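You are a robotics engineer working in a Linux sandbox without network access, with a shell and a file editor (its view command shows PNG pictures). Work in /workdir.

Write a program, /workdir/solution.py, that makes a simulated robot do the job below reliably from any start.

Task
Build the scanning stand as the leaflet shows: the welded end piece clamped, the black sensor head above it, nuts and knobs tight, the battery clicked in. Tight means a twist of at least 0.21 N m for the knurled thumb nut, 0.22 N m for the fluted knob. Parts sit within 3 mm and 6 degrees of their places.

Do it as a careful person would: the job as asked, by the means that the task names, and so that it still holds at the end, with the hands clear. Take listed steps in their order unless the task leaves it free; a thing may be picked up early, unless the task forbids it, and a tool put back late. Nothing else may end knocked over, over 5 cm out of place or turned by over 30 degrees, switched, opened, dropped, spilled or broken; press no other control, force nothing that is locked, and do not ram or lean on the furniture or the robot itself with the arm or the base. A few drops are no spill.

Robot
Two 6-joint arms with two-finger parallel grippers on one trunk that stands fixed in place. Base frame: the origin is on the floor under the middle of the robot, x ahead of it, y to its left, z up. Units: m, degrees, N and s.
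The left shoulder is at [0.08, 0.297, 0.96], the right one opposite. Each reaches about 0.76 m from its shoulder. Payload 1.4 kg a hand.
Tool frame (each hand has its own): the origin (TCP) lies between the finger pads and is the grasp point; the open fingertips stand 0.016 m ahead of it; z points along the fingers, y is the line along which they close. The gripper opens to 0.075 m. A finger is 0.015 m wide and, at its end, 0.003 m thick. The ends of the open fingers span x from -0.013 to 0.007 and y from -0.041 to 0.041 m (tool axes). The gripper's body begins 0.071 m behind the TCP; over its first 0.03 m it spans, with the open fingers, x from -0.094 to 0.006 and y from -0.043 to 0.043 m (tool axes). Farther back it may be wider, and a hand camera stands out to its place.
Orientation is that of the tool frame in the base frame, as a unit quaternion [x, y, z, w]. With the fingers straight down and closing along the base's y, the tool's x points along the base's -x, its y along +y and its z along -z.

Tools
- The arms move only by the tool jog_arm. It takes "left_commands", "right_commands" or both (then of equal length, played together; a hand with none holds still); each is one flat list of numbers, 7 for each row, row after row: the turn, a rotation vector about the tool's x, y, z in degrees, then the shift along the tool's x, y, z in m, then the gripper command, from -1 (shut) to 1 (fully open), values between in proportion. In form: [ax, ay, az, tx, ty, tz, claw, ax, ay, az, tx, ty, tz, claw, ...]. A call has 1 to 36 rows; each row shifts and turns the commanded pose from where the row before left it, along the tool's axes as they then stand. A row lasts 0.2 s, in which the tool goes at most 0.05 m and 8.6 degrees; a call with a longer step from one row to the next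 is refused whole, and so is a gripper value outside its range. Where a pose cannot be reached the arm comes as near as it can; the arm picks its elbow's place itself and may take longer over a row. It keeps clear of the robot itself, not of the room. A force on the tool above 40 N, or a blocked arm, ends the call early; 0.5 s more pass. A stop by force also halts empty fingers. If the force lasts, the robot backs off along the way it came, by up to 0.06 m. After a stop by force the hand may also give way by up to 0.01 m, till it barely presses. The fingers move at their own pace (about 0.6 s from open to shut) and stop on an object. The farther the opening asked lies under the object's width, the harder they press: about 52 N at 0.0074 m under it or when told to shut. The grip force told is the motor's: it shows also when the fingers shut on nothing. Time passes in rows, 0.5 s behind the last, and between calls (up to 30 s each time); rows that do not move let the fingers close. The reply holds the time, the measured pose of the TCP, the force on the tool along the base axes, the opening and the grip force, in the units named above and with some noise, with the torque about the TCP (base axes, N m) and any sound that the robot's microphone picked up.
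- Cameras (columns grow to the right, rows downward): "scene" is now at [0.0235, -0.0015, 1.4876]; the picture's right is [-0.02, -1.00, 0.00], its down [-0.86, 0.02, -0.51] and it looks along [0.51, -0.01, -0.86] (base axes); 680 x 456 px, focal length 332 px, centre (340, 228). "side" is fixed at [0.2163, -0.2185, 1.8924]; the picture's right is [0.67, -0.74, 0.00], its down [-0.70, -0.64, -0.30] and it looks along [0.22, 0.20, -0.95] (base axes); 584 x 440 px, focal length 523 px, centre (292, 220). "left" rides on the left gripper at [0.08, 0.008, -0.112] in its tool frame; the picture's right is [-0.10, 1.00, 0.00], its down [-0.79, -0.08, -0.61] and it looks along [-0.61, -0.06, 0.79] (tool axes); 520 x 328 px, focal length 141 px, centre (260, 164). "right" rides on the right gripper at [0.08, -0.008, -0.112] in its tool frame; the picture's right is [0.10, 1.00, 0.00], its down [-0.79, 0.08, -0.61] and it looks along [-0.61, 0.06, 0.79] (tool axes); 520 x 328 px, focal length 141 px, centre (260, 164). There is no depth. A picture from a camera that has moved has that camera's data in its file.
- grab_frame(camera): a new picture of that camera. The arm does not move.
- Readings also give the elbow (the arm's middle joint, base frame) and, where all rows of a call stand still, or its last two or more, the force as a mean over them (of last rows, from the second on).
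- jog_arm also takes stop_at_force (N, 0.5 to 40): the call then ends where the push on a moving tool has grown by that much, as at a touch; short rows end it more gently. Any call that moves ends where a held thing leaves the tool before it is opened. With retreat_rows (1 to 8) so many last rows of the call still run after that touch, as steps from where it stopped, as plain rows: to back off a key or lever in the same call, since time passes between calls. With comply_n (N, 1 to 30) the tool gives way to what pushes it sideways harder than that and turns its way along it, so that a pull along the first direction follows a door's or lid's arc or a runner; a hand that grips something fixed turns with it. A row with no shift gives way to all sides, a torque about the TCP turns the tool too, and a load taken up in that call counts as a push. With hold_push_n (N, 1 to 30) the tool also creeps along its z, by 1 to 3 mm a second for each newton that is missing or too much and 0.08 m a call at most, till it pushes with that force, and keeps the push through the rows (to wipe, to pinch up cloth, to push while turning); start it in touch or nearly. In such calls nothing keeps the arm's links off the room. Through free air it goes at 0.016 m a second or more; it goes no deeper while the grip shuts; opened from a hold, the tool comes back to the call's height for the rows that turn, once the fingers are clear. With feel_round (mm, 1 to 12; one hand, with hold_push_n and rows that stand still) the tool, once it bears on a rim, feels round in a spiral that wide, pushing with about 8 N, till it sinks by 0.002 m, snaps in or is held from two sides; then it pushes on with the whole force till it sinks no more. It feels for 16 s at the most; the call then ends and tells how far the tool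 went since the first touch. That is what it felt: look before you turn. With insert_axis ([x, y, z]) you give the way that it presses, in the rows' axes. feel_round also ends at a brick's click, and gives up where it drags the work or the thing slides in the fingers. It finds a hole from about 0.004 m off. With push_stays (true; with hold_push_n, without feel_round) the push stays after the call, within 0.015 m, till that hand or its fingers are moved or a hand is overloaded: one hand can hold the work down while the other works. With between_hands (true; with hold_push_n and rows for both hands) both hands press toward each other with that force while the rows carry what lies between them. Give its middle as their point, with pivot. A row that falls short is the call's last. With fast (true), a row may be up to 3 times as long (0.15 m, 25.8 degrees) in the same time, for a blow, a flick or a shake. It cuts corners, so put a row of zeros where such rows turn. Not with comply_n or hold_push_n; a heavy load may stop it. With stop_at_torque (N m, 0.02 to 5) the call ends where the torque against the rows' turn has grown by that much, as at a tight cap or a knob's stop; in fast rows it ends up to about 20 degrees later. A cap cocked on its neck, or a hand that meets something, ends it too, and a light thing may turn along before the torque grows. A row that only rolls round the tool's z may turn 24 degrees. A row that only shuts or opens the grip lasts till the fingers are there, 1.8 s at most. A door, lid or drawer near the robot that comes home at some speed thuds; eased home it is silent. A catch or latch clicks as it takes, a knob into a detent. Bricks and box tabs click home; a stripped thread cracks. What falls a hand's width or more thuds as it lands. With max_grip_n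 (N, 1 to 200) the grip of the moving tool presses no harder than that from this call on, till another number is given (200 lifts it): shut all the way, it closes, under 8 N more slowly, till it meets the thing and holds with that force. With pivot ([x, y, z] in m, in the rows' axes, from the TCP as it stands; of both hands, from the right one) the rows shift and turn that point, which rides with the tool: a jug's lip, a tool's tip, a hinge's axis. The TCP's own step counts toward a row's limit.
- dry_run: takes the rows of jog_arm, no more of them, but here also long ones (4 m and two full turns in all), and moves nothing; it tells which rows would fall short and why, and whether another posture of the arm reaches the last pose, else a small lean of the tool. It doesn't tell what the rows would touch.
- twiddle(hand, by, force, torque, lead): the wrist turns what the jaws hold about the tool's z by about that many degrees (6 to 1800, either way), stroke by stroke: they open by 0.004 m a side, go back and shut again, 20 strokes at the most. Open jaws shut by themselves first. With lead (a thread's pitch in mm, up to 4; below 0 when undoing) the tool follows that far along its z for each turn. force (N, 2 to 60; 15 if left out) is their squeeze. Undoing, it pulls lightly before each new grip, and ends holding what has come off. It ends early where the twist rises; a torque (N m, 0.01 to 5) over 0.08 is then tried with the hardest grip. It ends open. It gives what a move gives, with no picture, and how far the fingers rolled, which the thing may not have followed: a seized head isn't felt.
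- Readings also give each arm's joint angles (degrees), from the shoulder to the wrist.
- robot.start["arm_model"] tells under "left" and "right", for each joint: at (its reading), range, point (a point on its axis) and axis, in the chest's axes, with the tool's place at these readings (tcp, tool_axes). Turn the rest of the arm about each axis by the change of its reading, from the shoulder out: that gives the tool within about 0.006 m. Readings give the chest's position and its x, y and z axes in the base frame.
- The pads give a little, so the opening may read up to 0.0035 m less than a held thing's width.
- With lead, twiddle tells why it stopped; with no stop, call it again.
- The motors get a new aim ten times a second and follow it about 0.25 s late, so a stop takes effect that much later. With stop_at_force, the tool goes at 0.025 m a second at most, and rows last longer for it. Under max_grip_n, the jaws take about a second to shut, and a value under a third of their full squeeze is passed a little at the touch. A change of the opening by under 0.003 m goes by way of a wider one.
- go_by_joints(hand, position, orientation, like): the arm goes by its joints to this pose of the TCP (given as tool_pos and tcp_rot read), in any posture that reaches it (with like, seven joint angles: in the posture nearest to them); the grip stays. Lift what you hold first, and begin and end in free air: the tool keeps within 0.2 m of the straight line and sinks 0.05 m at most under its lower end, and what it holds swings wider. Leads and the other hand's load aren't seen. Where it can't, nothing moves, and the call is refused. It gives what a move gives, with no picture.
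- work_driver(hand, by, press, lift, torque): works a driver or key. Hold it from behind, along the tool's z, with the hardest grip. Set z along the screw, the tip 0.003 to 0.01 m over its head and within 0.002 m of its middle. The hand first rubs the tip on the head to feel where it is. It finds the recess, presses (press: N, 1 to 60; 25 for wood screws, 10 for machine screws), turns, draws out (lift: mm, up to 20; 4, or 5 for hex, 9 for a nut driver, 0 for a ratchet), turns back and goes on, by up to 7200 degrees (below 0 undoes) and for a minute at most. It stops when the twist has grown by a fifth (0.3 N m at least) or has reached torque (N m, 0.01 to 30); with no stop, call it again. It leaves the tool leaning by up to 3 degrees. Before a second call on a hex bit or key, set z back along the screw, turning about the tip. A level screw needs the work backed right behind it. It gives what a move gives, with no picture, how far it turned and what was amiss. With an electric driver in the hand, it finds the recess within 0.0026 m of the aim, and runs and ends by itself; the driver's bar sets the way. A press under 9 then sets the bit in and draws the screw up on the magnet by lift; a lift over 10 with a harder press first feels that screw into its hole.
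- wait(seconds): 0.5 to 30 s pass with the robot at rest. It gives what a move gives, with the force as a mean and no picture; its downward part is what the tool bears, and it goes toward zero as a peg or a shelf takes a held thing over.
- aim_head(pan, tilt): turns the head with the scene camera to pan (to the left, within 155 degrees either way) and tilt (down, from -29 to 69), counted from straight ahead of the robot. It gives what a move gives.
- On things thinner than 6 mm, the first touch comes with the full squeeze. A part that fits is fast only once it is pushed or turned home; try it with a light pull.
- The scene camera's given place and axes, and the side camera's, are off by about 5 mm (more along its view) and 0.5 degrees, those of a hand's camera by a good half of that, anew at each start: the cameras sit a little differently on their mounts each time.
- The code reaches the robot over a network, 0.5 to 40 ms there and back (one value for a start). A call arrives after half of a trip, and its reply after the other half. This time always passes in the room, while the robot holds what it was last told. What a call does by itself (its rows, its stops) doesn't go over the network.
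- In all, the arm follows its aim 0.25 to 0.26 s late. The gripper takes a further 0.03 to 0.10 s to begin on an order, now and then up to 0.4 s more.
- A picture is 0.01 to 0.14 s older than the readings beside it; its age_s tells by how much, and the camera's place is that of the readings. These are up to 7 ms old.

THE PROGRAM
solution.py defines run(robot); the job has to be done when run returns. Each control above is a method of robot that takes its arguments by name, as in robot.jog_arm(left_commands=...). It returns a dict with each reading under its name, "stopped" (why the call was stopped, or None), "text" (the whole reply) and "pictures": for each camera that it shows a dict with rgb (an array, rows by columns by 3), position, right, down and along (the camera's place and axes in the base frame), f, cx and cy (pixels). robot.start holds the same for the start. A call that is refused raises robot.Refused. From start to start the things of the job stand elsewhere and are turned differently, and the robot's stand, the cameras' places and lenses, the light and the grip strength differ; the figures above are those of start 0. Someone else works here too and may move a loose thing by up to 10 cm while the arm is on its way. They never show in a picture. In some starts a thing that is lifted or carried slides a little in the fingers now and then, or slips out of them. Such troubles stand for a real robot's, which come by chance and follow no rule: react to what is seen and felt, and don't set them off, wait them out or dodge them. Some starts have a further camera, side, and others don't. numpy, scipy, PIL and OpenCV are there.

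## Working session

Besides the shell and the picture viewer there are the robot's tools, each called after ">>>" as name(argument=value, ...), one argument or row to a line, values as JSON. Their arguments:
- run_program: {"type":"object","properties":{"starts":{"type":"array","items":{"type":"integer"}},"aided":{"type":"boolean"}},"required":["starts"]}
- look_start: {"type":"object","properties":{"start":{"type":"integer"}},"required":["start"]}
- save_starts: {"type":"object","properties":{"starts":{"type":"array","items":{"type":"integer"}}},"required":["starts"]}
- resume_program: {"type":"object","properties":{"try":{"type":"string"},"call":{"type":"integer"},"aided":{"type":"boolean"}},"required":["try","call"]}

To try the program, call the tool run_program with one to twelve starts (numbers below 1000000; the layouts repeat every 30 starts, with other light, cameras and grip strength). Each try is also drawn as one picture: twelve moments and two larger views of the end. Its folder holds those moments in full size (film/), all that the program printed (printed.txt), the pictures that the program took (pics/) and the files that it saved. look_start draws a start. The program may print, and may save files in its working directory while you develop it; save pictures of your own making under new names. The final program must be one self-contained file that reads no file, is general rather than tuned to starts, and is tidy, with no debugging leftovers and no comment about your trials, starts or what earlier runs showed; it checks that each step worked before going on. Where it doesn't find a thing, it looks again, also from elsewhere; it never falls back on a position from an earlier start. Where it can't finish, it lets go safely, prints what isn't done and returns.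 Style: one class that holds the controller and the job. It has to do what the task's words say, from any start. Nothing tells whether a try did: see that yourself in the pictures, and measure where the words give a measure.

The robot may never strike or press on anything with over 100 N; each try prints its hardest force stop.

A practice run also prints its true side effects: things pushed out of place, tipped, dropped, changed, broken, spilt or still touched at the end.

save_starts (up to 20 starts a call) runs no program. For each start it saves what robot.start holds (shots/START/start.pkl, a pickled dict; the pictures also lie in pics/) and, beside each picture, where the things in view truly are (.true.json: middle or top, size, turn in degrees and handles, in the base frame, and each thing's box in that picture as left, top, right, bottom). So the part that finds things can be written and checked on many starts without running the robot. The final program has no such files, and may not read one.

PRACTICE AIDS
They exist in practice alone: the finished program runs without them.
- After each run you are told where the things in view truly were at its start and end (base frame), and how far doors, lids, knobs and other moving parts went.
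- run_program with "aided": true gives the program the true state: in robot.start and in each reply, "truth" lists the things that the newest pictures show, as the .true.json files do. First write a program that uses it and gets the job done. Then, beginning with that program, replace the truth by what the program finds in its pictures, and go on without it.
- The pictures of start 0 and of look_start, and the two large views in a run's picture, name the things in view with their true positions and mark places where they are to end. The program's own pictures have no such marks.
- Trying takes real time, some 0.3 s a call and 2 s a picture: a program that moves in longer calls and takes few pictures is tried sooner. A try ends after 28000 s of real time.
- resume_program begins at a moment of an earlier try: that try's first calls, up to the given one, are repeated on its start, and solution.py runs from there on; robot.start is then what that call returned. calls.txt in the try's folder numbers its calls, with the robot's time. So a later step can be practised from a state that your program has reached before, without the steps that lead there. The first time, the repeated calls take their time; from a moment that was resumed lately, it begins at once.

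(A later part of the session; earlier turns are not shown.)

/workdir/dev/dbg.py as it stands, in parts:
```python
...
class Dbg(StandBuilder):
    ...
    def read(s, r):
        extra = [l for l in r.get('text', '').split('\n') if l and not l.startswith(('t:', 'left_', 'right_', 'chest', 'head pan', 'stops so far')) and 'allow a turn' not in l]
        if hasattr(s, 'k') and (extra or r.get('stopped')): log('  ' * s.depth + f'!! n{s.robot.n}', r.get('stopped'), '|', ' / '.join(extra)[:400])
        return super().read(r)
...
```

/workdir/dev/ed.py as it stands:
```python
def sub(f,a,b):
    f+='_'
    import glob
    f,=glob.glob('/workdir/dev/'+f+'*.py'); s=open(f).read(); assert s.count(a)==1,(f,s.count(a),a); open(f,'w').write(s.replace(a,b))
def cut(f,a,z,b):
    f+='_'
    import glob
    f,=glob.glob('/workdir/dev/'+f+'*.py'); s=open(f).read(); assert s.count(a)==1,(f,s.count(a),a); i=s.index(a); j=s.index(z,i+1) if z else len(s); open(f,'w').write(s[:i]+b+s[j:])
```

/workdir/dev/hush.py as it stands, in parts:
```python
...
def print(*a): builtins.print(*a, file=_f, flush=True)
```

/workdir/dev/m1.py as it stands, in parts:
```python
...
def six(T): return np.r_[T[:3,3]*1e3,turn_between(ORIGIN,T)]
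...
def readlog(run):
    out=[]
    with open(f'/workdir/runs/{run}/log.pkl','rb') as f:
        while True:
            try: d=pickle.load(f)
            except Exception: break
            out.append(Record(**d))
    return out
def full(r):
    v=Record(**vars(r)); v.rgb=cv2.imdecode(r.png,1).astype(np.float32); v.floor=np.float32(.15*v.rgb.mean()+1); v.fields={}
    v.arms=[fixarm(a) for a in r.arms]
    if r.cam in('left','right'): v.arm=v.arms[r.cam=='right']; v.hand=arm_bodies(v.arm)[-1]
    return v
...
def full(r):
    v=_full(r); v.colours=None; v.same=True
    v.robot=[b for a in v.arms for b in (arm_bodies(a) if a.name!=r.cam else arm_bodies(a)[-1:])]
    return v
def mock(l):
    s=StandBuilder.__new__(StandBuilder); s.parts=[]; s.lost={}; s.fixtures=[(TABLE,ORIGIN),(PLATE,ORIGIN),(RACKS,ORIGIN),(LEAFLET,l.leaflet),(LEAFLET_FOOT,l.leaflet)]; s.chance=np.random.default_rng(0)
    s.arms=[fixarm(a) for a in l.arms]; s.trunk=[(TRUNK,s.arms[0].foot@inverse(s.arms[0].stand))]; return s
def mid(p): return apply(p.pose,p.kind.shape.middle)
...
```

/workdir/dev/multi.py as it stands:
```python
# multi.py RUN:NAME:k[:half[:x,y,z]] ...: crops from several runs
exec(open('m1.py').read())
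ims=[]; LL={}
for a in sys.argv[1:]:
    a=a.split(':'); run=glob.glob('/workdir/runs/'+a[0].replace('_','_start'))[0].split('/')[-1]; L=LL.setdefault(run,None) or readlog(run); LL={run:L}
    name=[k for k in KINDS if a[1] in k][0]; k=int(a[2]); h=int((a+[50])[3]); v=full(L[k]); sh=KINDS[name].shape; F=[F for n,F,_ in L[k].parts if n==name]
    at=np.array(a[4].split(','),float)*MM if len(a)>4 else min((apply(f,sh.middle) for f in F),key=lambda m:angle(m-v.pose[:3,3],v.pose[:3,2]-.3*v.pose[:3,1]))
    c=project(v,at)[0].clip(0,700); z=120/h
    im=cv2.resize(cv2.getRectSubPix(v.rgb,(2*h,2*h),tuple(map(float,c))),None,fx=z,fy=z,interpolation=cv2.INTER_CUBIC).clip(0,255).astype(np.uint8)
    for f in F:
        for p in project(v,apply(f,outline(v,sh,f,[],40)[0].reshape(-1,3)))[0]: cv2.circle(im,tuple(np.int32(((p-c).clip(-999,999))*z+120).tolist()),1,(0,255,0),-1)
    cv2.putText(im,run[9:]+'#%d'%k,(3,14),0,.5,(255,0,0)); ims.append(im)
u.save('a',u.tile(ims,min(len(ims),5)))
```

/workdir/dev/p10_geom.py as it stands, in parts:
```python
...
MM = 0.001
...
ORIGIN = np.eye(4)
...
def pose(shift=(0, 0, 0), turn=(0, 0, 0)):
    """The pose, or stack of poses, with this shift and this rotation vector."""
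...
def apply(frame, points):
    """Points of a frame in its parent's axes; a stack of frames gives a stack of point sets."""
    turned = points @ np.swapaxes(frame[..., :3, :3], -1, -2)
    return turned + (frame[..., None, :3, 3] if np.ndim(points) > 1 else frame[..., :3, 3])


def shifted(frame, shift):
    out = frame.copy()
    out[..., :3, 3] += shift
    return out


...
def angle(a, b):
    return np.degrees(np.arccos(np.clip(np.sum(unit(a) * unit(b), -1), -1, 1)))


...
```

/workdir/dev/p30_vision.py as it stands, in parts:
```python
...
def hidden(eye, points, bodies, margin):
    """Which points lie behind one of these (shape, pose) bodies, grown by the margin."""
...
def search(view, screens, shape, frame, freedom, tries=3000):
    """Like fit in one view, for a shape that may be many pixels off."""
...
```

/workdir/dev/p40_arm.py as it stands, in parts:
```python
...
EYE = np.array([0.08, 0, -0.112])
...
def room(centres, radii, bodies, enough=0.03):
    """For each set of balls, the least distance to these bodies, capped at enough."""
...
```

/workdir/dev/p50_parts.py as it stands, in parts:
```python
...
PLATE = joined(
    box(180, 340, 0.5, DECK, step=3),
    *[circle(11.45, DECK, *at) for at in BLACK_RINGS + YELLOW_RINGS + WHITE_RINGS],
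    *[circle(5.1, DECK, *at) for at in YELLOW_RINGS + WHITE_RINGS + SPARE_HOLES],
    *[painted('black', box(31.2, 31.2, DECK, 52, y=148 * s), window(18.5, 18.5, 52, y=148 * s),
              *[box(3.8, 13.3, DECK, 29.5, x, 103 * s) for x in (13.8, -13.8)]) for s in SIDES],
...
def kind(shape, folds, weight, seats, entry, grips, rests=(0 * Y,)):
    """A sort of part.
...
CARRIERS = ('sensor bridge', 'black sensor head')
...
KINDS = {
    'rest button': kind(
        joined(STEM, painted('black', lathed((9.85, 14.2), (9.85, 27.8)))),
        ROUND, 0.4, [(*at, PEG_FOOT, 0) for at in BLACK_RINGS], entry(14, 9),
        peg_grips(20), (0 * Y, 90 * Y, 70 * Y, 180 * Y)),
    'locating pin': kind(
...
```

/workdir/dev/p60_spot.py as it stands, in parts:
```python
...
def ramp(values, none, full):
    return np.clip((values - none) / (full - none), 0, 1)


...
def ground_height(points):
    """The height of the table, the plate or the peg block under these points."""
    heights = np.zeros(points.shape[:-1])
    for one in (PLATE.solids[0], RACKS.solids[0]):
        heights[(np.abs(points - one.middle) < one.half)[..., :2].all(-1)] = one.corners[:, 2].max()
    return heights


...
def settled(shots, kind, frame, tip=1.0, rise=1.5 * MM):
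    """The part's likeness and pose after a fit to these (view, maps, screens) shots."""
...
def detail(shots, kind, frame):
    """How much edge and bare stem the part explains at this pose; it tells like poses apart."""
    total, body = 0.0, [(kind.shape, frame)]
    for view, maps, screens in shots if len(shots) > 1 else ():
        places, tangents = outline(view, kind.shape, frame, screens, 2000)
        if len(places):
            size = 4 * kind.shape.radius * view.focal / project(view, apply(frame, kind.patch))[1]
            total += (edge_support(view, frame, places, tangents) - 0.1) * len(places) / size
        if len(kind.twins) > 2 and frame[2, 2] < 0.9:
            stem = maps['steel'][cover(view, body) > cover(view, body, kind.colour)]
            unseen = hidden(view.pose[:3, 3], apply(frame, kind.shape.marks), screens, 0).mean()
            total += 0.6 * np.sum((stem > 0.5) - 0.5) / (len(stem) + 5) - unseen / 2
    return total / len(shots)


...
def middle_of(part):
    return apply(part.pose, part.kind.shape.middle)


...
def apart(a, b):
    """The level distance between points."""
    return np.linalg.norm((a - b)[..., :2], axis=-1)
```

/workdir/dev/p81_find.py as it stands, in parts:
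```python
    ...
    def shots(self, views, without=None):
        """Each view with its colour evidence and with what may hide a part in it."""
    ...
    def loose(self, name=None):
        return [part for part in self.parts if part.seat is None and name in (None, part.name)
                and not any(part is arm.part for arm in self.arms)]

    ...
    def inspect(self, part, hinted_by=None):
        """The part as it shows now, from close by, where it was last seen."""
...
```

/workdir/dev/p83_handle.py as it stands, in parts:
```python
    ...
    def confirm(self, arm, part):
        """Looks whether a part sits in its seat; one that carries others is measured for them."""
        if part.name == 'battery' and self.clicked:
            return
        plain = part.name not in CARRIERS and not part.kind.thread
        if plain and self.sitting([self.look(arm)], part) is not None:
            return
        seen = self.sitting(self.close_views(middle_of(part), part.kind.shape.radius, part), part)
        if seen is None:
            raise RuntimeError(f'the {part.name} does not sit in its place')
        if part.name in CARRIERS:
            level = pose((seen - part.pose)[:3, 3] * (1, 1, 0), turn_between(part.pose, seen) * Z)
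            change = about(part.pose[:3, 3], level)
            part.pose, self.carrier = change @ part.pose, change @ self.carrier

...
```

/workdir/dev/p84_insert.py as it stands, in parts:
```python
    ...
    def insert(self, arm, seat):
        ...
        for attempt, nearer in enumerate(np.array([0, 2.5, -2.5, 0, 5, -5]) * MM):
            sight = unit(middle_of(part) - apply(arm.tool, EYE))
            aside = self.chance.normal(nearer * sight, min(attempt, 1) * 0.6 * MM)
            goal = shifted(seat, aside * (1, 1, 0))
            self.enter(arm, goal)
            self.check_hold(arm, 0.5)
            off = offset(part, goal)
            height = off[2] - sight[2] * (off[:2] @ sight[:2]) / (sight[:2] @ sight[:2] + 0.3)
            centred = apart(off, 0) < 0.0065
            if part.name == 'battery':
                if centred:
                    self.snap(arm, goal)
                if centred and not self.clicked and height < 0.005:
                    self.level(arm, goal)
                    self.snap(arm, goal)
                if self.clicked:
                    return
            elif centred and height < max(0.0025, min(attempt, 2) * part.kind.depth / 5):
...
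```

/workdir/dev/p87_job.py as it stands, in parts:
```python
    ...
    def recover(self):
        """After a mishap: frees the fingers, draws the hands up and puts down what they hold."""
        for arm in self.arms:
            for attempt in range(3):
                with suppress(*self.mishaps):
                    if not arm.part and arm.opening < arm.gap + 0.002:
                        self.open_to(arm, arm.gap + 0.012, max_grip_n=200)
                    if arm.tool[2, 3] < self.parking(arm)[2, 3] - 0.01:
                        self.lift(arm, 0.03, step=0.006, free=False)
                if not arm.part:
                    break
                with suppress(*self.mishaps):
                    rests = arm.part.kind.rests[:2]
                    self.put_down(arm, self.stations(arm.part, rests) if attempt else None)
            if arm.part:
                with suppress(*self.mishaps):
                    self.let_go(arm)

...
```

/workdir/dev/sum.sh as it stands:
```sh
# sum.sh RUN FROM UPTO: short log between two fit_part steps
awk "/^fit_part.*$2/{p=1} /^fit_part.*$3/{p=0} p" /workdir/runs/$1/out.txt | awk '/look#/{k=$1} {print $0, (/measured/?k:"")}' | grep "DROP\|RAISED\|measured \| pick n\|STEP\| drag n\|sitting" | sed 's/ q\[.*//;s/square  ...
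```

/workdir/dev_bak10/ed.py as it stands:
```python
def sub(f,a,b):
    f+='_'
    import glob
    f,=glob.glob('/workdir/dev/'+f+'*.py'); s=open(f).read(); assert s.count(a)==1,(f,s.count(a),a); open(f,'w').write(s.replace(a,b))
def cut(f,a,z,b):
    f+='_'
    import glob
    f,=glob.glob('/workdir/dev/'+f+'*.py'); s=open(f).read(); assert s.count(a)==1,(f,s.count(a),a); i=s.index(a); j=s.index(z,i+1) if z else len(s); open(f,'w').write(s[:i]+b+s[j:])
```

```bash
cd /workdir/dev; sh sum.sh 049_start217 'welded' 'zzz'; echo; sh sum.sh 049_start213 'rest button 1' 'locating' | head -50; grep -n "^fit_part" ../runs/049_start213/out.txt | head
```

```text
m piece [-132 -305 0 0 -1 -120] 2 tm [0 0 0] yaw -121 #86
pick n358 t589 piece right grip[3 9 30 -171 0 55] -> [0 0 36 0 0 -90] seat 0 c0.0
RAISED pick ('the piece has been moved') 
m piece [-139 -379 0 0 -1 -128] 2 tm [0 0 -1] yaw -128 #90
m piece [-139 -379 1 0 -1 -128] 2 tm [0 0 -1] yaw -128 #93
pick n383 t635 piece right grip[3 9 30 -171 0 55] -> [0 0 36 0 0 -90] seat 0 c0.0
DROP piece 0.59 [11 -179 143] 
RAISED fit_part ('the piece slipped out of the fingers') 
m piece [111 -229 44 133 118 0] 2 tm [0 0 -2] yaw -97 #99
m piece [111 -228 43 134 119 0] 2 tm [0 0 -1] yaw -97 #102
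drag n420 t709 piece right grip[64 42 -2 -50 4 -8] -> [23 -309 43 134 119 0] seat 0 c8.8
RAISED inspect ('the piece is not where it was') 
m piece [14 -307 43 128 -126 0] 2 tm [0 0 -1] yaw -89 #109
m piece [14 -307 43 -126 -128 0] 2 tm [0 0 -1] yaw -89 #112
drag n457 t814 piece right grip[69 42 -3 -48 11 -3] -> [-9 -303 43 -126 -128 0] seat 0 c13.1
m piece [13 -320 3 -7 -4 -83] 1 tm [-10 5 -3] yaw -82 #116
pick n473 t866 piece right grip[3 9 30 -171 0 55] -> [0 0 36 0 0 -90] seat 0 c0.0
RAISED pick ('the piece has been moved') 
m piece [3 -311 44 118 135 0] 2 tm [0 0 -1] yaw -82 #120
m piece [3 -311 43 135 -118 0] 2 tm [0 0 -1] yaw -82 #123
drag n498 t921 piece right grip[58 -46 0 -25 63 -145] -> [-3 -308 43 135 -118 0] seat 0 c13.6
RAISED inspect ('the piece is not where it was') 
STEP piece 0 drop FAILED 410 

m button [-200 207 0 0 -1 -8] 2 tm [0 1 0] yaw -120 #57
pick n220 t449 button left grip[-3 0 33 0 162 0] -> [27 50 8 0 0 -60] seat 1 c0.0
DROP button 0.53 [-39 118 149] 
RAISED fit_part ('the button slipped out of the fingers') 
      2  RAISED inspect ('the button is not where it was') 
m button [-4 257 27 -177 7 0] 2 tm [0 0 0] yaw 56 #69
m button [-5 258 27 10 176 -1] 2 tm [0 0 0] yaw 56 #71
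pick n272 t579 button left grip[10 0 -3 0 -45 0] -> [-57 160 31 36 -88 58] seat None c0.0
m button [-73 123 29 -42 78 46] 2 tm [6 11 1] yaw -32 #77
pick n296 t628 button left grip[-11 0 30 0 126 0] -> [27 50 8 0 0 30] seat 1 c0.0
sitting button True [0 -1 -2 0 0 0] tm [0 -2 14] yaw 34 
STEP button 1 drop ok 251 
m button [-98 473 0 7 2 1] 2 tm [0 -3 0] yaw 6 #88
pick n343 t692 button left grip[-1 0 34 0 180 0] -> [-27 0 8 0 0 -135] seat 2 c0.0
RAISED pick ('the button has been moved') 
m button [-21 550 12 102 45 -96] 2 tm [0 -2 -1] yaw -42 #92
m button [-21 551 13 102 44 -96] 2 tm [0 -3 -2] yaw -42 #94
pick n365 t735 button left grip[6 0 32 0 -135 0] -> [-64 117 22 0 0 90] seat None c0.0
m button [-65 117 20 0 0 -87] 2 tm [0 0 1] yaw 34 #100
pick n391 t782 button left grip[-1 0 34 0 180 0] -> [-27 0 8 0 0 -135] seat 2 c0.0
sitting button True [0 0 -1 0 0 0] tm [0 0 0] yaw -180 
STEP button 2 ok 140 
58:fit_part n115 t277 rest button 0
144:fit_part n212 t431 rest button 1
166:fit_part n237 t477 rest button 1
258:fit_part n337 t682 rest button 2
272:fit_part n350 t704 rest button 2
344:fit_part n421 t822 locating pin 0
394:fit_part n464 t872 locating pin 1
416:fit_part n488 t911 locating pin 1
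470:fit_part n536 t983 welded end piece 0
626:fit_part n686 t1156 welded end piece 0
```

```bash
cd /workdir/dev; sed -n 228,257p ../runs/049_start213/out.txt | cut -c1-200; sh sum.sh 049_start215 'locating pin 1' 'zzz'; echo;  sh sum.sh 049_start214 'thumb nut 1' 'zzz'
```

```text
        hold found 0.26/46 amt [-0.2 -0.0  0.0 -0.0 -0.0] > [ 1.3 -1.3 20.0  7.1  3.7 -0.0] 0.9
        hook -> True
      sink n314 t659 left [27.0 50.0  8.0  0.0 -0.0 30.0]
        b [ 0.0 -0.0 -3.5] > [-5.3  3.9  1.1  0.1  0.7 -0.3] 1.9
        b [ 0.0 -0.0 -3.5] > [-5.2  4.4  0.2  0.1  0.8 -0.3] 6.2
        b [ 0.5 -0.5 -3.5] > [-6.0  2.9  0.1  0.1  0.8 -0.4] 7.1
        b [ 1.3 -0.5 -3.5] > [-5.7  3.3 -0.0  0.2  0.8 -0.5] 9.4
      b [-0.0 -0.0 -2.5] > [-5.7  3.4  0.3  0.2  0.8 -0.4] 5.3
    look#83 l [ 0.1  0.4  0.2 -0.1 -0.0 -0.1]
    hold found 0.88/8 amt [ 0.9  0.0 -0.0 -0.2  0.0] > [-5.6  3.8 -0.3  0.2  0.6 -0.4] 5.3
    enter n322 t668 left [28.8 50.8  8.0  0.0 -0.0 30.0]
      hook n322 t668 left [28.8 50.8 22.0  0.0 -0.0 30.0]
        look#84 l [-0.8 -0.9 -0.5  0.1 -0.0 -0.1]
        hold found 0.42/48 amt [-0.3  0.0 -0.0  0.1  0.0] > [ 1.0 -3.2 20.2 -0.4  8.6 -0.4] 0.4
        b [ 0.0  0.0 -2.5] > [-3.7 -1.0  4.9 -0.4  9.9 -0.3] 1.5
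        hook -> True
      sink n327 t673 left [28.8 50.8  8.0  0.0 -0.0 30.0]
        b [ 0.0  0.0 -3.5] > [-2.1  1.9  0.0  0.9  0.5  0.2] 5.1
        b [ 0.0 -0.0 -3.5] > [-1.2  2.3 -0.6  0.8  0.4  0.0] 8.5
      b [-0.0 -0.0 -2.5] > [-0.7  2.5 -0.3  0.7  0.4 -0.0] 5.2
    look#85 l [-0.2 -0.7  0.2 -0.0 -0.1 -0.0]
    hold found 1.00/8 amt [ 0.3  0.0  0.0 -0.0 -0.0] > [-0.9  1.8 -0.4  0.7  0.2 -0.1] 5.2
    b [-0.0 -0.0 -8.0] > [-1.4  0.2 -1.9  0.3  0.4 -0.5] 9.9
  release n332 t678 left
    b [0.0 0.0 0.0] > [ 2.7  0.7  1.3 -0.1 -0.5  0.0] -1.5
  confirm n335 t681 left rest button
    look#86 l [-0.5 -0.2 -0.4  0.2 -0.1 -0.1]
    sitting rest button True [ 0.6 -1.1 -2.1 -0.3  0.0 -0.0] true-mine [ 0.0 -2.0 14.1] yaw 34.0
STEP rest button 1 drop ok 251
CHECKPOINT 337 real 727 cpu 189
m pin [-212 289 0 0 0 -178] 2 tm [0 0 0] yaw 39 #63
pick n252 t426 pin left grip[-1 0 34 0 180 0] -> [-27 50 8 0 0 -105] seat 1 c0.0
DROP pin 0.76 [-31 89 145] 
RAISED fit_part ('the pin slipped out of the fingers') 
RAISED inspect ('the pin is not where it was') 
m pin [-136 127 8 -61 73 61] 2 tm [0 0 0] yaw 168 #73
m pin [-137 127 8 -59 74 60] 2 tm [0 0 0] yaw 168 #75
m sensor bridge [-163 -16 13 0 0 -86] 2 tm [0 0 1] yaw 93 #77
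drag n306 t562 sensor bridge left grip[164 31 9 86 111 52] -> [-171 -13 13 0 0 -86] seat 0 c11.5
      5  RAISED inspect ('the pin is not where it was') 
RAISED survey ('a pin is nowhere to be seen') 
      5  RAISED inspect ('the pin is not where it was') 
m pin [34 -226 42 52 -55 -92] 1 tm [-42 173 -22] yaw -55 #164
m pin [31 -229 40 44 -58 -101] 1 tm [-40 172 -21] yaw -55 #166
pick n625 t1268 pin left grip[-2 0 34 0 171 0] -> [-27 50 8 0 0 -60] seat 1 c0.0
RAISED pick ('the pin is not between the fingers') 
STEP pin 1 drop FAILED 891 

m nut [12 307 0 0 0 178] 3 tm [0 -1 0] yaw 104 #185
pick n772 t1390 nut left grip[-1 0 19 0 180 0] -> [0 84 56 0 0 -15] seat 1 c0.0
DROP nut 0 [-18 269 108] 
RAISED fit_part ('the nut slipped out of the fingers') 
m nut [-19 269 0 0 0 -3] 3 tm [0 0 0] yaw 117 #191
m nut [-19 270 -1 0 0 -1] 3 tm [0 -1 1] yaw 117 #193
pick n804 t1448 nut left grip[-1 0 19 0 180 0] -> [0 84 56 0 0 -15] seat 1 c0.0
!! n815 stopped in row 9 (left hand): the held thing left the tool; the commanded pose is now the m one | stop
RAISED fit_part ('the nut slipped out of the fingers') 
m nut [-57 301 16 -4 179 2] 2 tm [0 0 0] yaw -58 #199
m nut [-57 301 16 179 -1 0] 2 tm [0 0 0] yaw -58 #201
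pick n835 t1497 nut left grip[1 0 -5 0 0 0] -> [-58 -134 38 166 68 0] seat None c0.0
m nut [-59 -133 37 -1 178 -1] 2 tm [0 0 0] yaw -174 #207
pick n864 t1557 nut left grip[-9 0 -1 0 45 0] -> [-168 -134 13 46 80 -46] seat None c0.0
!! n878 stopped in row 8 (left hand): the held thing left the tool; the commanded pose is now the m one | stop
RAISED fit_part ('the nut slipped out of the fingers') 
m nut [-53 -153 17 -1 0 174] 2 tm [0 0 5] yaw -177 #213
m nut [-53 -154 16 0 0 -10] 2 tm [0 0 5] yaw -177 #215
pick n898 t1631 nut left grip[-1 0 22 0 180 0] -> [0 84 56 0 0 -30] seat 1 c0.0
sitting nut True [0 0 -1 0 2 0] tm [0 0 -7] yaw -63 
RAISED screw ('the fingers miss the nut on its stud') 
RAISED screw ('the nut does not get tight') 
STEP nut 1 drop FAILED 1087 
```

```bash
cd /workdir/dev; awk '/pick n898/{p=1} p' ../runs/049_start214/out.txt | grep -v "look#" | cut -c1-170 | head -90; cat p85_screw.py
```

```text
  pick n898 t1631 knurled thumb nut left grip[ -1.0   0.0  22.0   0.0 180.0   0.0] -> [  0.0  84.0  56.5   0.0   0.0 -30.0] seat 1 c0.0 q[-16.2  52.6 -23.8 -28.4  -0.0 -1
    tracked [-0.2  0.2 -0.6]
    tracked [-0.1 -0.5 -0.6]
    hold found 0.80/85 amt [-0.2 -0.1  0.0  0.7  0.0] > [115.9 -22.8  14.7 -93.8  20.8 -66.2] -2.4
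  place n912 t1655 gap 26.2 force [ 0.7 -0.1 -2.4] hold err [-1.7 -0.1  0.6  0.0  1.5  0.0]
  hold found 0.81/88 amt [ 0.0 -0.5  0.0  0.5  0.0] > [ 0.8 -2.2 22.2  0.2  0.5 -0.1] 0.2
  insert n915 t1663 left [  0.0  84.0  56.5   0.0   0.0 -30.0]
    enter n915 t1663 left [  0.0  84.0  56.5   0.0   0.0 -30.0]
      hook n915 t1663 left [  0.0  84.0  64.0   0.0   0.0 -30.0]
        hold found 0.89/88 amt [-0.0  0.1  0.0  0.1  0.0] > [-4.4 -2.3 13.5  4.0 -6.8 -0.2] 0.0
        b [ 0.0  0.0 -2.5] > [-5.6 -2.5  2.2  4.1 -6.6 -0.1] 1.3
        hook -> True
      sink n920 t1668 left [  0.0  84.0  56.5   0.0   0.0 -30.0]
        b [ 0.0  0.0 -3.5] > [-6.6 -2.0  1.6  1.2 -0.6  0.1] 3.2
        b [ 0.7  0.1 -3.5] > [-6.1 -2.5  2.2  0.9 -0.6 -0.4] 4.3
        b [ 1.2  0.7 -3.5] > [-5.9 -1.2  2.0  0.9 -0.6 -0.3] 3.6
        b [ 2.0  0.5 -3.5] > [-5.5 -1.5  1.8  0.7 -0.5 -0.3] 4.2
        b [ 2.7  0.7 -3.5] > [-4.7 -1.0  1.7  0.7 -0.5 -0.2] 2.9
        b [ 3.0  0.5 -3.5] > [-4.2 -0.9  1.9  0.7 -0.5 -1.1] 5.2
        b [ 2.9  0.8 -3.5] > [ 1.3  0.1 -1.1  0.4 -1.3  1.5] 2.1
      b [-0.0 -0.0 -2.5] > [ -0.9  -0.5 -11.0   0.6   0.2  -0.1] 0.2
    hold found 0.97/62 amt [ 0.0  0.0 -0.0 -0.1 -0.0] > [  0.2  -0.2 -11.3   0.3  -0.1  -0.0] 0.2
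    b [-0.0 -0.0 -8.0] > [  1.1   1.4 -14.1   0.1  -0.1   0.3] 7.6
  release n930 t1678 left
    b [0.0 0.0 0.0] > [  0.8  -0.9 -13.3   0.3  -0.2  -0.1] 2.7
  confirm n933 t1681 left knurled thumb nut
    sitting knurled thumb nut True [-0.4  0.3 -1.0  0.3  2.1 -0.0] true-mine [-0.0 -0.0 -7.5] yaw -63.0
  screw n939 t1688 knurled thumb nut [ 0.0 84.0 49.0  0.0  0.0  0.0]
    tracked [-0.3 -0.6 -0.3]
    height 6.7 t1695 [(0.797, 72.0), (0.797, -63.0)]
    height 4.8 t1712 [(0.797, 72.0), (0.797, 52.0)]
    RAISED screw RuntimeError('the fingers miss the knurled thumb nut on its stud') 
recover n950 t1714 
CHECKPOINT 954 real 1547 cpu 295
fit_part n954 t1719 knurled thumb nut 1
  screw n954 t1719 knurled thumb nut [ 0.0 84.0 49.0  0.0  0.0  0.0]
    tracked [ 0.0 -0.1 -0.2]
    height 2.7 t1724 [(0.797, 72.0), (0.797, 52.0)]
    height 1.5 t1741 [(0.797, 72.0), (0.797, -180.0)]
    height 1.6 t1758 [(0.797, 72.0), (0.797, -54.0)]
    height 1.5 t1775 [(0.797, 72.0), (0.797, 76.0)]
    height 0.8 t1792 [(0.797, 72.0), (0.797, -154.0)]
    height 1.7 t1810 [(0.797, 72.0), (0.797, -21.0)]
    twist -0.03
    twist 0.03
    twist 0.01
    twist 0.07
    twist 0.05
    twist 0.07
    twist 0.03
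    twist 0.01
    twist 0.06
    twist 0.05
    twist 0.05
    twist 0.08
    twist 0.07
    twist 0.04
    twist 0.07
    twist 0.07
    twist 0.08
    twist 0.02
    twist 0.07
    twist 0.02
    twist 0.04
    twist 0.02
    twist 0.05
    twist 0.01
    twist 0.04
    twist 0.06
    twist 0.01
    twist 0.05
    twist 0.04
    twist 0.03
    height 0.8 t1853 [(0.797, 72.0), (0.797, 109.0)]
    twist -0.04
    twist 0.02
    twist 0.06
    twist 0.06
    twist 0.01
    twist 0.07
    twist 0.02
    twist 0.00
    twist 0.06
    twist 0.04
    twist 0.06
    twist 0.05
    twist 0.09
    twist 0.06
    twist 0.06
    twist 0.06
    # -------------------------------------------------------- screwing

    def longest_stroke(self, part, seat):
        """The arm, the grip and the part's poses along the best turn that a hand can give it."""
        frames, strokes = seat @ spin(Z, np.arange(720, 0, -8)), []
        for arm in self.arms:
            bodies = self.bodies(arm, part, alone=True)
            for grip in [one for one in part.kind.grips if one.tool[2, 2] < 0]:
                tools = shifted(frames, -2 * MM * Z) @ grip.tool
                costs = self.pose_costs(arm, tools, grip.width, 0.02, bodies)
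                run = max(np.split(np.arange(len(frames)), np.flatnonzero(costs > 2.5)), key=len)
                worth = 4 - grip.cost - (angle(grip.tool[:3, 2], -Z) / 40) ** 2
                strokes.append((np.sum(worth - costs[run[1:]]), arm, grip, frames[run[1:]]))
        return max(strokes, key=lambda one: one[0])[1:]

    def height_on_stud(self, arm, part, seat):
        """Looks how far a part on its stud still is above its seat."""
        view = self.look(arm)
        part.pose = fit([(view, view.robot + self.bodies(arm, part)[1:])], part.kind.shape,
                        part.pose, np.diag([0.3 * MM, 0.3 * MM, 3 * MM, 0.1, 0.1, 0.01])).pose
        height = np.clip(offset(part, seat)[2], -MM, part.kind.thread + 0.004)
        part.pose = shifted(seat, height * Z)
        return height

    @staticmethod
    def twist(arm, part):
        """The torque with which the part resists being done up."""
        return arm.moment[2] + np.cross(arm.tool[:3, 3] - part.pose[:3, 3], arm.force)[2]

    def tighten(self, arm, part, path):
        """Turns along this path till the twist is well over tight; the steps taken, else 0."""
        twists = [0] * 5
        for step in path:
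            self.follow(arm, np.array([step, step]), free=False)
            twists.append(self.twist(arm, part))
            if np.mean(twists[-2:]) > FIRM_TWIST or np.mean(twists[-5:]) > 0.8 * FIRM_TWIST:
                return len(twists) - 5
        return 0

    def screw(self, part, seat):
        """Runs a nut or a knob down its stud with a light grip, and does it up with a hard one."""
        arm, grip, frames = self.longest_stroke(part, seat)
        self.take_turn(arm)
        arm.opening, heights = grip.width + 0.009, [np.inf] * 4
        first = shifted(frames[0], offset(part, seat)) @ grip.tool
        self.travel(arm, self.stretched(arm, first, 0.025 * Z))
        self.track(arm, part)
        self.glide(arm, first)
        for _ in range(600 // len(frames)):
            heights.append(self.height_on_stud(arm, part, seat))
            down = heights[-1] < 0.5 * MM or heights[-5] - heights[-1] < 0.04 * MM * len(frames)
            back, path = (posture(arm, shifted(frames, (heights[-1] - lower) * Z) @ grip.tool)
                          for lower in (0, 2 * MM))
            self.open_to(arm, 0, max_grip_n=200 if down else 20)
            if abs(arm.gap - grip.width + MM) > 0.005:
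                raise RuntimeError(f'the fingers miss the {part.name} on its stud')
            if down:
                steps = self.tighten(arm, part, path)
            else:
                steps = 0
                self.follow(arm, path, free=False)
            if steps and heights[-1] > 0.004:
                self.follow(arm, back[steps - 1::-1], free=False)
                steps = 1
            elif steps:
                self.follow(arm, back[[max(steps - 2, 0)]], free=False)
                self.open_to(arm, grip.width + 0.009)
                part.pose = seat
                return self.lift(arm, 0.03)
            self.open_to(arm, grip.width + 0.009)
            self.follow(arm, back[steps - 1::-1], free=False)
        raise RuntimeError(f'the {part.name} does not get tight')
```

```bash
cd /workdir/dev; export PYTHONPATH=.:$PYTHONPATH OMP_NUM_THREADS=1; sed -n '/^def settled/,/^def detail/p;/^def clashes/,/^$/p;/^def best_pose/,/^def propped/p' p60_spot.py; rm -f ../v/*; python3 multi.py 049_214:nut:212:30 049_214:nut:213:30 049_214:nut:214:30 049_214:nut:215:30 049_214:nut:222:40:0,84,60 049_214:nut:223:40:0,84,60 049_214:nut:224:40:0,84,60 049_214:nut:226:40:0,84,60
```

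```text
def settled(shots, kind, frame, tip=1.0, rise=1.5 * MM):
    """The part's likeness and pose after a fit to these (view, maps, screens) shots."""
    freedom = np.diag([6 * MM, 6 * MM, rise, tip, tip, 12])
    frame = fit([(view, screens) for view, _, screens in shots], kind.shape, frame, freedom,
                (4, 3, 2, 2) if len(shots) > 1 else (3, 2, 2, 2)).pose
    return np.mean([likeness(view, maps, kind, frame, screens)[0]
                    for view, maps, screens in shots]), frame


def detail(shots, kind, frame):
def best_pose(shots, kind, pixel, level):
    """The likeness and pose of a part that rests on this level, with its colour at this pixel."""
    view, maps, _ = shots[0]
    guesses = []
    for frame, odd in rest_poses(kind, kind.rests, 5 if kind.shape.radius > 0.085 else 15):
        at = apply(frame, kind.patch)
        frame = shifted(frame, ray_to_height(view, pixel, at[2] + level) - at)
        endwise = abs(unit(view.pose[:3, 3] - frame[:3, 3]) @ frame[:3, 2])
        doubt = odd * (2 / len(shots) + 2 * ramp(endwise, 0.7, 0.9) / len(shots) ** 2)
        guesses.append((*likeness(view, maps, kind, frame, slide=0.35), doubt))
    guesses.sort(key=lambda one: one[2] - one[0])
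    rise, fits = 10 * MM if kind.shape.radius > 0.1 else 1.5 * MM, []
    for rank, (score, frame, doubt) in enumerate(guesses):
        upended = kind.round and abs(frame[2, 2]) > 0.99 and len(shots) > 1
        if (rank < 4 * len(shots) or upended) and score >= guesses[0][0] - 0.5:
            frame = likeness(view, maps, kind, frame, slide=0.15)[1]
            score, frame = settled(shots, kind, frame, rise=rise)
            sunk = room(apply(frame, kind.shape.marks), 0, [(PLATE, ORIGIN)]) < -0.004
            fits.append((score - 0.15 * (level > 0) - 0.5 * sunk, frame, doubt))
    return (max(score - 0.2 * (doubt > 0) for score, _, doubt in fits),
            max(fits, key=lambda one: one[0] + detail(shots, kind, one[1]) - one[2])[1])


def rough_likeness(shots, kind, frames, bodies, blur, count):
    """Like likeness, for many poses at once, from so many points; the part must touch a body."""
    chance = np.random.default_rng(0)
    edges = chance.permutation(kind.shape.edges)[:2 * count]
    points = apply(frames, chance.choice(skin_of(kind.shape, kind.shape.radius / 20), count))
    scores = -20 * len(shots) * (np.abs(room(points, 0, bodies)) - blur * 2 * MM).clip(0, None)
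    for view, maps, _ in shots:
        shown = facing(edges, apply(inverse(frames), view.pose[:3, 3])[:, None]) + 1e-3
        colour = cv2.GaussianBlur(maps[kind.colour], (0, 0), blur / 3)
        scores += (sample(colour, project(view, points)[0]).mean(1) + (1 + blur)
                   * edge_support(view, frames, edges[:, :3], edges[:, 3:6], blur, shown))
    return scores


def propped_pose(shots, kind, middle, bodies):
def clashes(shape, frame, bodies):
    """Whether much of a shape at this pose would be inside these bodies."""
    core = apply(frame, (shape.marks + shape.middle) / 2)
    return np.mean(room(core[:, None], 0, bodies) < -MM) > 0.6
```

View /workdir/v/a.png

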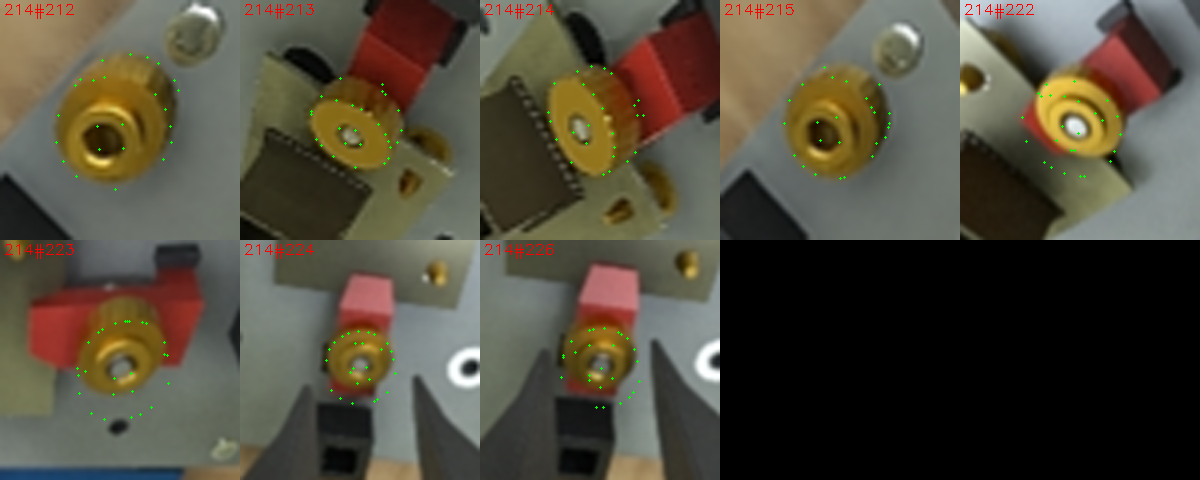

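```bash
cd /workdir/dev; export PYTHONPATH=.:$PYTHONPATH OMP_NUM_THREADS=1; cat > an80.py <<'EOF'
import re,glob,numpy as np
R={}
for f in sorted(glob.glob('/workdir/runs/0[34]*/out.txt')):
    T=open(f).read().split('\n'); name=None
    for i,l in enumerate(T):
        if ' pick n' in l: name='nut' if 'nut' in l else 'knob' if 'knob' in l else None
        if name and re.search(r'b \[ *-?0.0 +-?0.0 +-8.0\]',l) and 'hold found' in T[i-1]:
            z=float(re.search(r'> \[([^\]]*)\]',T[i-1])[1].split()[2]); R.setdefault(name,[]).append((z,f.split('/')[3]))
for k,v in R.items(): v.sort(); print(k,len(v),v[:6],np.percentile([a for a,_ in v],[5,50,95]))
EOF
python3 an80.py
cat > an81.py <<'EOF'
# an81.py RUN k name: scores of guesses
exec(open('m1.py').read())
np.set_printoptions(precision=1,suppress=True)
L=readlog(sys.argv[1]); name=[k for k in KINDS if sys.argv[3] in k][0]
old=likeliest
def likeliest(shots,kind,g):
    for sc,F in sorted(g,key=lambda o:-o[0])[:5]: print('  ',round(sc,2),round(detail(shots,kind,F),2),six(F),round(F[2,2],1))
    return old(shots,kind,g)
od=detail
for k in map(int,sys.argv[2].split(',')):
    s=mock(L[k]); s.lost={name:1}; s.parts=[Record(name=n,kind=KINDS[n],pose=F,seat=st,score=1.7,berthed=False) for n,F,st in L[k].parts]
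    V=[full(L[k-1]),full(L[k])]; s.close_views=lambda *a: V
    p=min(s.loose(name),key=lambda p:sum(angle(mid(p)-v.pose[:3,3],v.pose[:3,2]-.3*v.pose[:3,1]) for v in V))
    sh=s.shots(V,p); print(k)
    m=mid(p); g=ground_height(m[None])[0]
    for r in p.kind.rests[[0,-1]]:
        sc,F=settled(sh,p.kind,shifted(r,m*(1,1,0)+g*Z)); print(' rest',round(sc,2),round(detail(sh,p.kind,F),2),six(F))
    print(six(s.inspect(p).pose))
EOF
python3 an81.py 049_start214 199,201,207,213,215 nut
```

```text
knob 93 [(-8.6, '041_start81'), (-2.5, '048_start202'), (-0.9, '048_start206'), (-0.7, '030_start9'), (-0.3, '036_start65'), (-0.3, '047_start141')] [-0.3  1.7  2.5]
nut 93 [(-11.3, '049_start214'), (-2.8, '047_start137'), (-2.1, '049_start211'), (-2.0, '031_start32'), (-2.0, '036_start86'), (-1.9, '036_start63')] [-1.94 -0.4   0.8 ]
199
 rest 0.71 0.34 [-61.2 299.5   1.2   0.1   0.3  -1.4]
 rest 0.95 0.73 [-58.2 299.2  14.5  -2.0 179.9   0.8]
   1.52 1.13 [-57.4 301.1  16.5  -1.1 179.8   2.1] -1.0
   0.69 0.34 [-61.2 299.5   1.2   0.1   0.3  -2.2] 1.0
[-57.4 301.1  16.5  -4.2 179.7   2.1]
201
 rest 1.8 1.1 [-57.5 301.6  -4.1   1.0   0.3   2.8]
 rest 1.68 1.42 [-57.5 301.7  16.7  -0.1 180.0   0.1]
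   1.76 1.08 [-57.5 301.7  -4.4   0.7   0.6  -1.0] 1.0
   1.67 1.45 [-57.5 301.5  16.7  -0.8 179.9   1.7] -1.0
[-57.5 301.9  16.7 179.0  -1.6  -0.1]
207
 rest 1.65 1.12 [ -59.4 -134.7   18.4   -0.4    0.8    1.5]
 rest 1.49 1.03 [ -59.0 -134.4   37.8    1.3 -179.2   -0.9]
   1.55 1.05 [ -59.7 -133.9   37.8   -1.3  178.4   -1.8] -1.0
   1.45 1.02 [ -59.0 -134.4   37.8 -165.1  -69.5    0.9] -1.0
[ -59.7 -133.9   37.8   -1.1  178.4   -1.9]
213
 rest 1.36 0.95 [ -55.3 -154.6   21.7    0.1   -0.2    1.5]
 rest 1.56 1.05 [ -55.1 -153.0   36.6   -9.7  178.8   -0.4]
   1.64 0.89 [ -53.5 -154.2   17.1   -0.6    0.8   -3.4] 1.0
   1.38 0.96 [ -55.2 -154.6   21.6    0.1   -0.2    0.3] 1.0
[ -53.1 -153.9   17.0   -1.2   -0.7  174.8]
215
 rest 1.63 0.93 [ -53.3 -154.2   17.2   -0.2    0.1    1.5]
 rest 1.56 1.2 [ -53.3 -154.2   37.9    0.1 -180.0    0.1]
   1.64 0.92 [ -53.3 -154.1   16.9   -0.6   -0.2  171.4] 1.0
   1.59 0.89 [ -53.3 -154.3   17.0   -0.4   -0.2    1.2] 1.0
[ -53.4 -154.2   16.9   -0.2    0.4  -10.3]
```

```bash
cd /workdir/dev; export PYTHONPATH=.:$PYTHONPATH OMP_NUM_THREADS=1; cat > /tmp/e.py <<'EOF'
from ed import *
sub('p60','''    """How much edge and bare stem the part explains at this pose; it tells like poses apart."""
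    total, body = 0.0, [(kind.shape, frame)]
    for view, maps, screens in shots if len(shots) > 1 else ():
''','''    """Tells like poses apart, by the edges and the bare stem that they explain.

    A pose that is sunk into the table or the plate counts for less.
    """
    total, body, marks = 0.0, [(kind.shape, frame)], apply(frame, kind.shape.marks)
    sunk = -min(marks[:, 2].min(), room(marks, 0, [(PLATE, ORIGIN)]))
    for view, maps, screens in shots if len(shots) > 1 else ():
        total -= 0.5 * ramp(sunk, 2.5 * MM, 5.5 * MM)
''')
sub('p60',"hidden(view.pose[:3, 3], apply(frame, kind.shape.marks), screens, 0)","hidden(view.pose[:3, 3], marks, screens, 0)")
sub('p84',"centred = apart(off, 0) < 0.0065\n","centred = apart(off, 0) < 0.0065 and not (part.kind.thread and off[2] < -0.006)\n")
sub('p83','''        plain = part.name not in CARRIERS and not part.kind.thread
        if plain and self''','''        plain = part.name not in CARRIERS and not part.kind.thread
        aslant = angle(apply(arm.tool, EYE) - middle_of(part), Z) > 22
        if plain and aslant and self''')
sub('p87','''                    rests = arm.part.kind.rests[:2]
''','''                    rests = arm.part.kind.rests
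''')
EOF
python3 /tmp/e.py; grep -n "marks" p20_shapes.py; sed -n '/^def ramp/,/^$/p' p10_geom.py; python3 an81.py 049_start214 199,201,207,213,215 nut | grep '^\['; time timeout 570 python3 an73.py 'nut|button|pin|clamp' 049_start21[0-3] | cut -c1-150
```

```text
84:    shape.marks = shape.edges[::len(shape.edges) // 100 + 1, :3]
[-57.4 301.1  16.5  -4.2 179.7   2.1]
[-57.5 301.9  16.7 179.0  -1.6  -0.1]
[ -59.7 -133.9   37.8   -1.1  178.4   -1.9]
[ -53.4 -154.0   17.3    0.4    0.3  177.2]
[ -53.4 -154.2   16.9   -0.2    0.4  -10.3]
112 2.3410714285714285
button 049210 21 [-53.9 -58.1  -1.8] [] ['[-0.1  0.1  1.0]'] 5.6
 clamp 049210 118 [-318.8   63.6    9.3] [] ['[ 0.0 -0.6 -0.4]'] 1.4
button 049211 40 [ 0.0  0.0 -0.0] [('rest button', [50, -56, 30])] ['[ 0.7 -0.9  1.0]'] 3.7
button 049211 49 [-103.9  -38.7    0.3] [] ['[-0.7  0.1 -1.3]'] 2.6
mb nut 049211 194 [ 2.8 -6.0 22.1] [] ['[-0.1 -0.7 -0.2]'] 2.8
mb nut 049211 196 [ 36.1 -40.7  52.1] [] ['[-0.1 -0.3 -0.0]'] 1.2
 clamp 049212 107 [   0.4  110.7   48.4] [] ['[ 0.6 -0.7  0.5]'] 2.7
mb nut 049212 143 [-0.0 -0.0 -0.0] [('square post', [160, 330, 13])] ['[ 0.5 -0.7  0.1]'] 1.8
button 049213 30 [ 0.0 -0.0 -0.0] [('rest button', [145, 139, 14])] ['[ 0.7 -0.2 -0.4]'] 2.8
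real	2m28.238s
user	4m16.733s
sys	0m6.033s
```

```bash
cd /workdir/dev; export PYTHONPATH=.:$PYTHONPATH OMP_NUM_THREADS=1; sed -i 's/^od=detail/od=detail\ndef detail(sh,kind,F):\n    d=od(sh,kind,F)\n    if len(sys.argv)>4 and sys._getframe(2).f_code.co_name=="best_pose" and kind is KINDS[name]: print("     bp",round(settled(sh,kind,F)[0],2),round(d,2),six(F))\n    return d/' an81.py; python3 an81.py 049_start214 213,215 nut v;  sed -n '/^def rest_poses/,/^def settled/p' p60_spot.py | head -20
```

```text
213
def rest_poses(kind, rests, step):
    """Poses in which the part can lie with its middle over the origin, and how odd each is."""
    for rest in rests:
        folds = len(kind.twins) if abs(rest[2, 2]) > 0.99 else 1
        odd = 0.25 * (rest[2, 2] < 0.9)
        for yaw in np.arange(0, 360 / folds - 1, min(2 * step, 30) if odd else step):
            frame = spin(Z, yaw) @ rest
            yield shifted(frame, -apply(frame, kind.shape.middle) * (1, 1, 0)), odd


def settled(shots, kind, frame, tip=1.0, rise=1.5 * MM):Traceback (most recent call last):
  File "/workdir/dev/an81.py", line 21, in <module>
    sc,F=settled(sh,p.kind,shifted(r,m*(1,1,0)+g*Z)); print(' rest',round(sc,2),round(detail(sh,p.kind,F),2),six(F))
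                                                                                      ~~~~~~^^^^^^^^^^^^^
  File "/workdir/dev/an81.py", line 12, in detail
    if len(sys.argv)>4 and sys._getframe(2).f_code.co_name=="best_pose" and kind is KINDS[name]: print("     bp",round(settled(sh,kind,F)[0],2),round(d,2),six(F))
                           ~~~~~~~~~~~~~^^^
ValueError: call stack is not deep enough
```

```bash
cd /workdir/dev; export PYTHONPATH=.:$PYTHONPATH OMP_NUM_THREADS=1; sed -i 's/sys._getframe(2).f_code.co_name=="best_pose"/sys._getframe(1).f_code.co_name=="<lambda>" and sys._getframe(2).f_code.co_name=="best_pose"/' an81.py; python3 an81.py 049_start214 213,215 nut v
```

```text
213
 rest 1.36 0.95 [ -55.3 -154.6   21.7    0.1   -0.2    1.5]
 rest 1.56 1.05 [ -55.1 -153.0   36.6   -9.7  178.8   -0.4]
     bp 0.0 -0.5 [ -43.3 -150.5   -0.0    0.0    0.0    0.0]
     bp 0.0 -1.0 [ -40.3 -149.1   16.0    0.0  180.0    0.0]
     bp 0.34 -0.8 [ -37.1 -144.9   13.7  116.9   19.7 -116.9]
     bp 0.59 -0.78 [ -36.2 -152.0   13.5  126.5    1.5 -126.6]
     bp 1.64 1.16 [ -54.4 -154.2   19.4    0.3    0.3   -0.3]
     bp 1.61 1.23 [ -53.2 -154.1   37.9   -6.5 -179.2    0.0]
     bp 0.79 0.22 [ -53.1 -147.8   34.9   89.5   53.0  -90.2]
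     bp 0.79 0.29 [ -49.6 -151.6   35.3  111.3   27.6 -112.1]
     bp 0.63 0.25 [ -49.0 -156.7   35.2 -124.7    4.2  125.9]
     bp 0.6 0.27 [ -50.3 -159.6   35.0 -110.2   30.4  109.6]
     bp 0.59 0.16 [ -61.6 -163.3   34.3  -46.5   81.2   46.4]
     bp 0.32 0.17 [ -66.6 -161.1   36.5  -23.4   88.1   23.3]
   1.64 0.45 [ -53.5 -154.2   17.1   -0.6    0.8   -3.4] 1.0
   1.38 0.96 [ -55.2 -154.6   21.6    0.1   -0.2    0.3] 1.0
[ -53.4 -154.0   17.3    0.4    0.3  177.2]
215
 rest 1.63 0.54 [ -53.3 -154.2   17.2   -0.2    0.1    1.5]
 rest 1.56 1.2 [ -53.3 -154.2   37.9    0.1 -180.0    0.1]
     bp 0.0 -0.5 [ -57.2 -144.7   -0.0    0.0    0.0    0.0]
     bp 0.0 -1.0 [ -58.7 -141.1   16.0    0.0  180.0    0.0]
     bp -0.0 -0.85 [ -60.9 -137.8   13.7   61.6   73.9  -61.5]
     bp 0.43 -0.78 [ -62.9 -139.8   14.0   42.7   82.5  -42.7]
     bp 1.59 1.2 [ -52.7 -155.4   19.5   -0.3   -0.6    2.8]
     bp 1.54 1.21 [ -53.3 -154.2   37.8    0.5 -179.9   -0.2]
     bp 0.65 0.4 [ -59.0 -155.1   36.0   21.9   88.4  -21.8]
     bp 0.64 0.21 [ -51.4 -149.5   35.8   70.1   69.5  -69.3]
     bp 0.7 0.14 [ -47.4 -150.4   35.3   88.7   55.3  -87.6]
     bp 0.61 0.25 [ -56.6 -150.5   35.1   43.1   82.1  -43.2]
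     bp 0.59 0.2 [ -51.0 -167.0   34.5  -73.0   67.3   72.6]
     bp 0.45 0.15 [ -56.6 -166.9   35.5  -46.2   81.3   46.1]
   1.64 0.47 [ -53.3 -154.1   16.9   -0.6   -0.2  171.4] 1.0
   1.59 0.46 [ -53.3 -154.3   17.0   -0.4   -0.2    1.2] 1.0
[ -53.4 -154.2   16.9   -0.2    0.4  -10.3]
```

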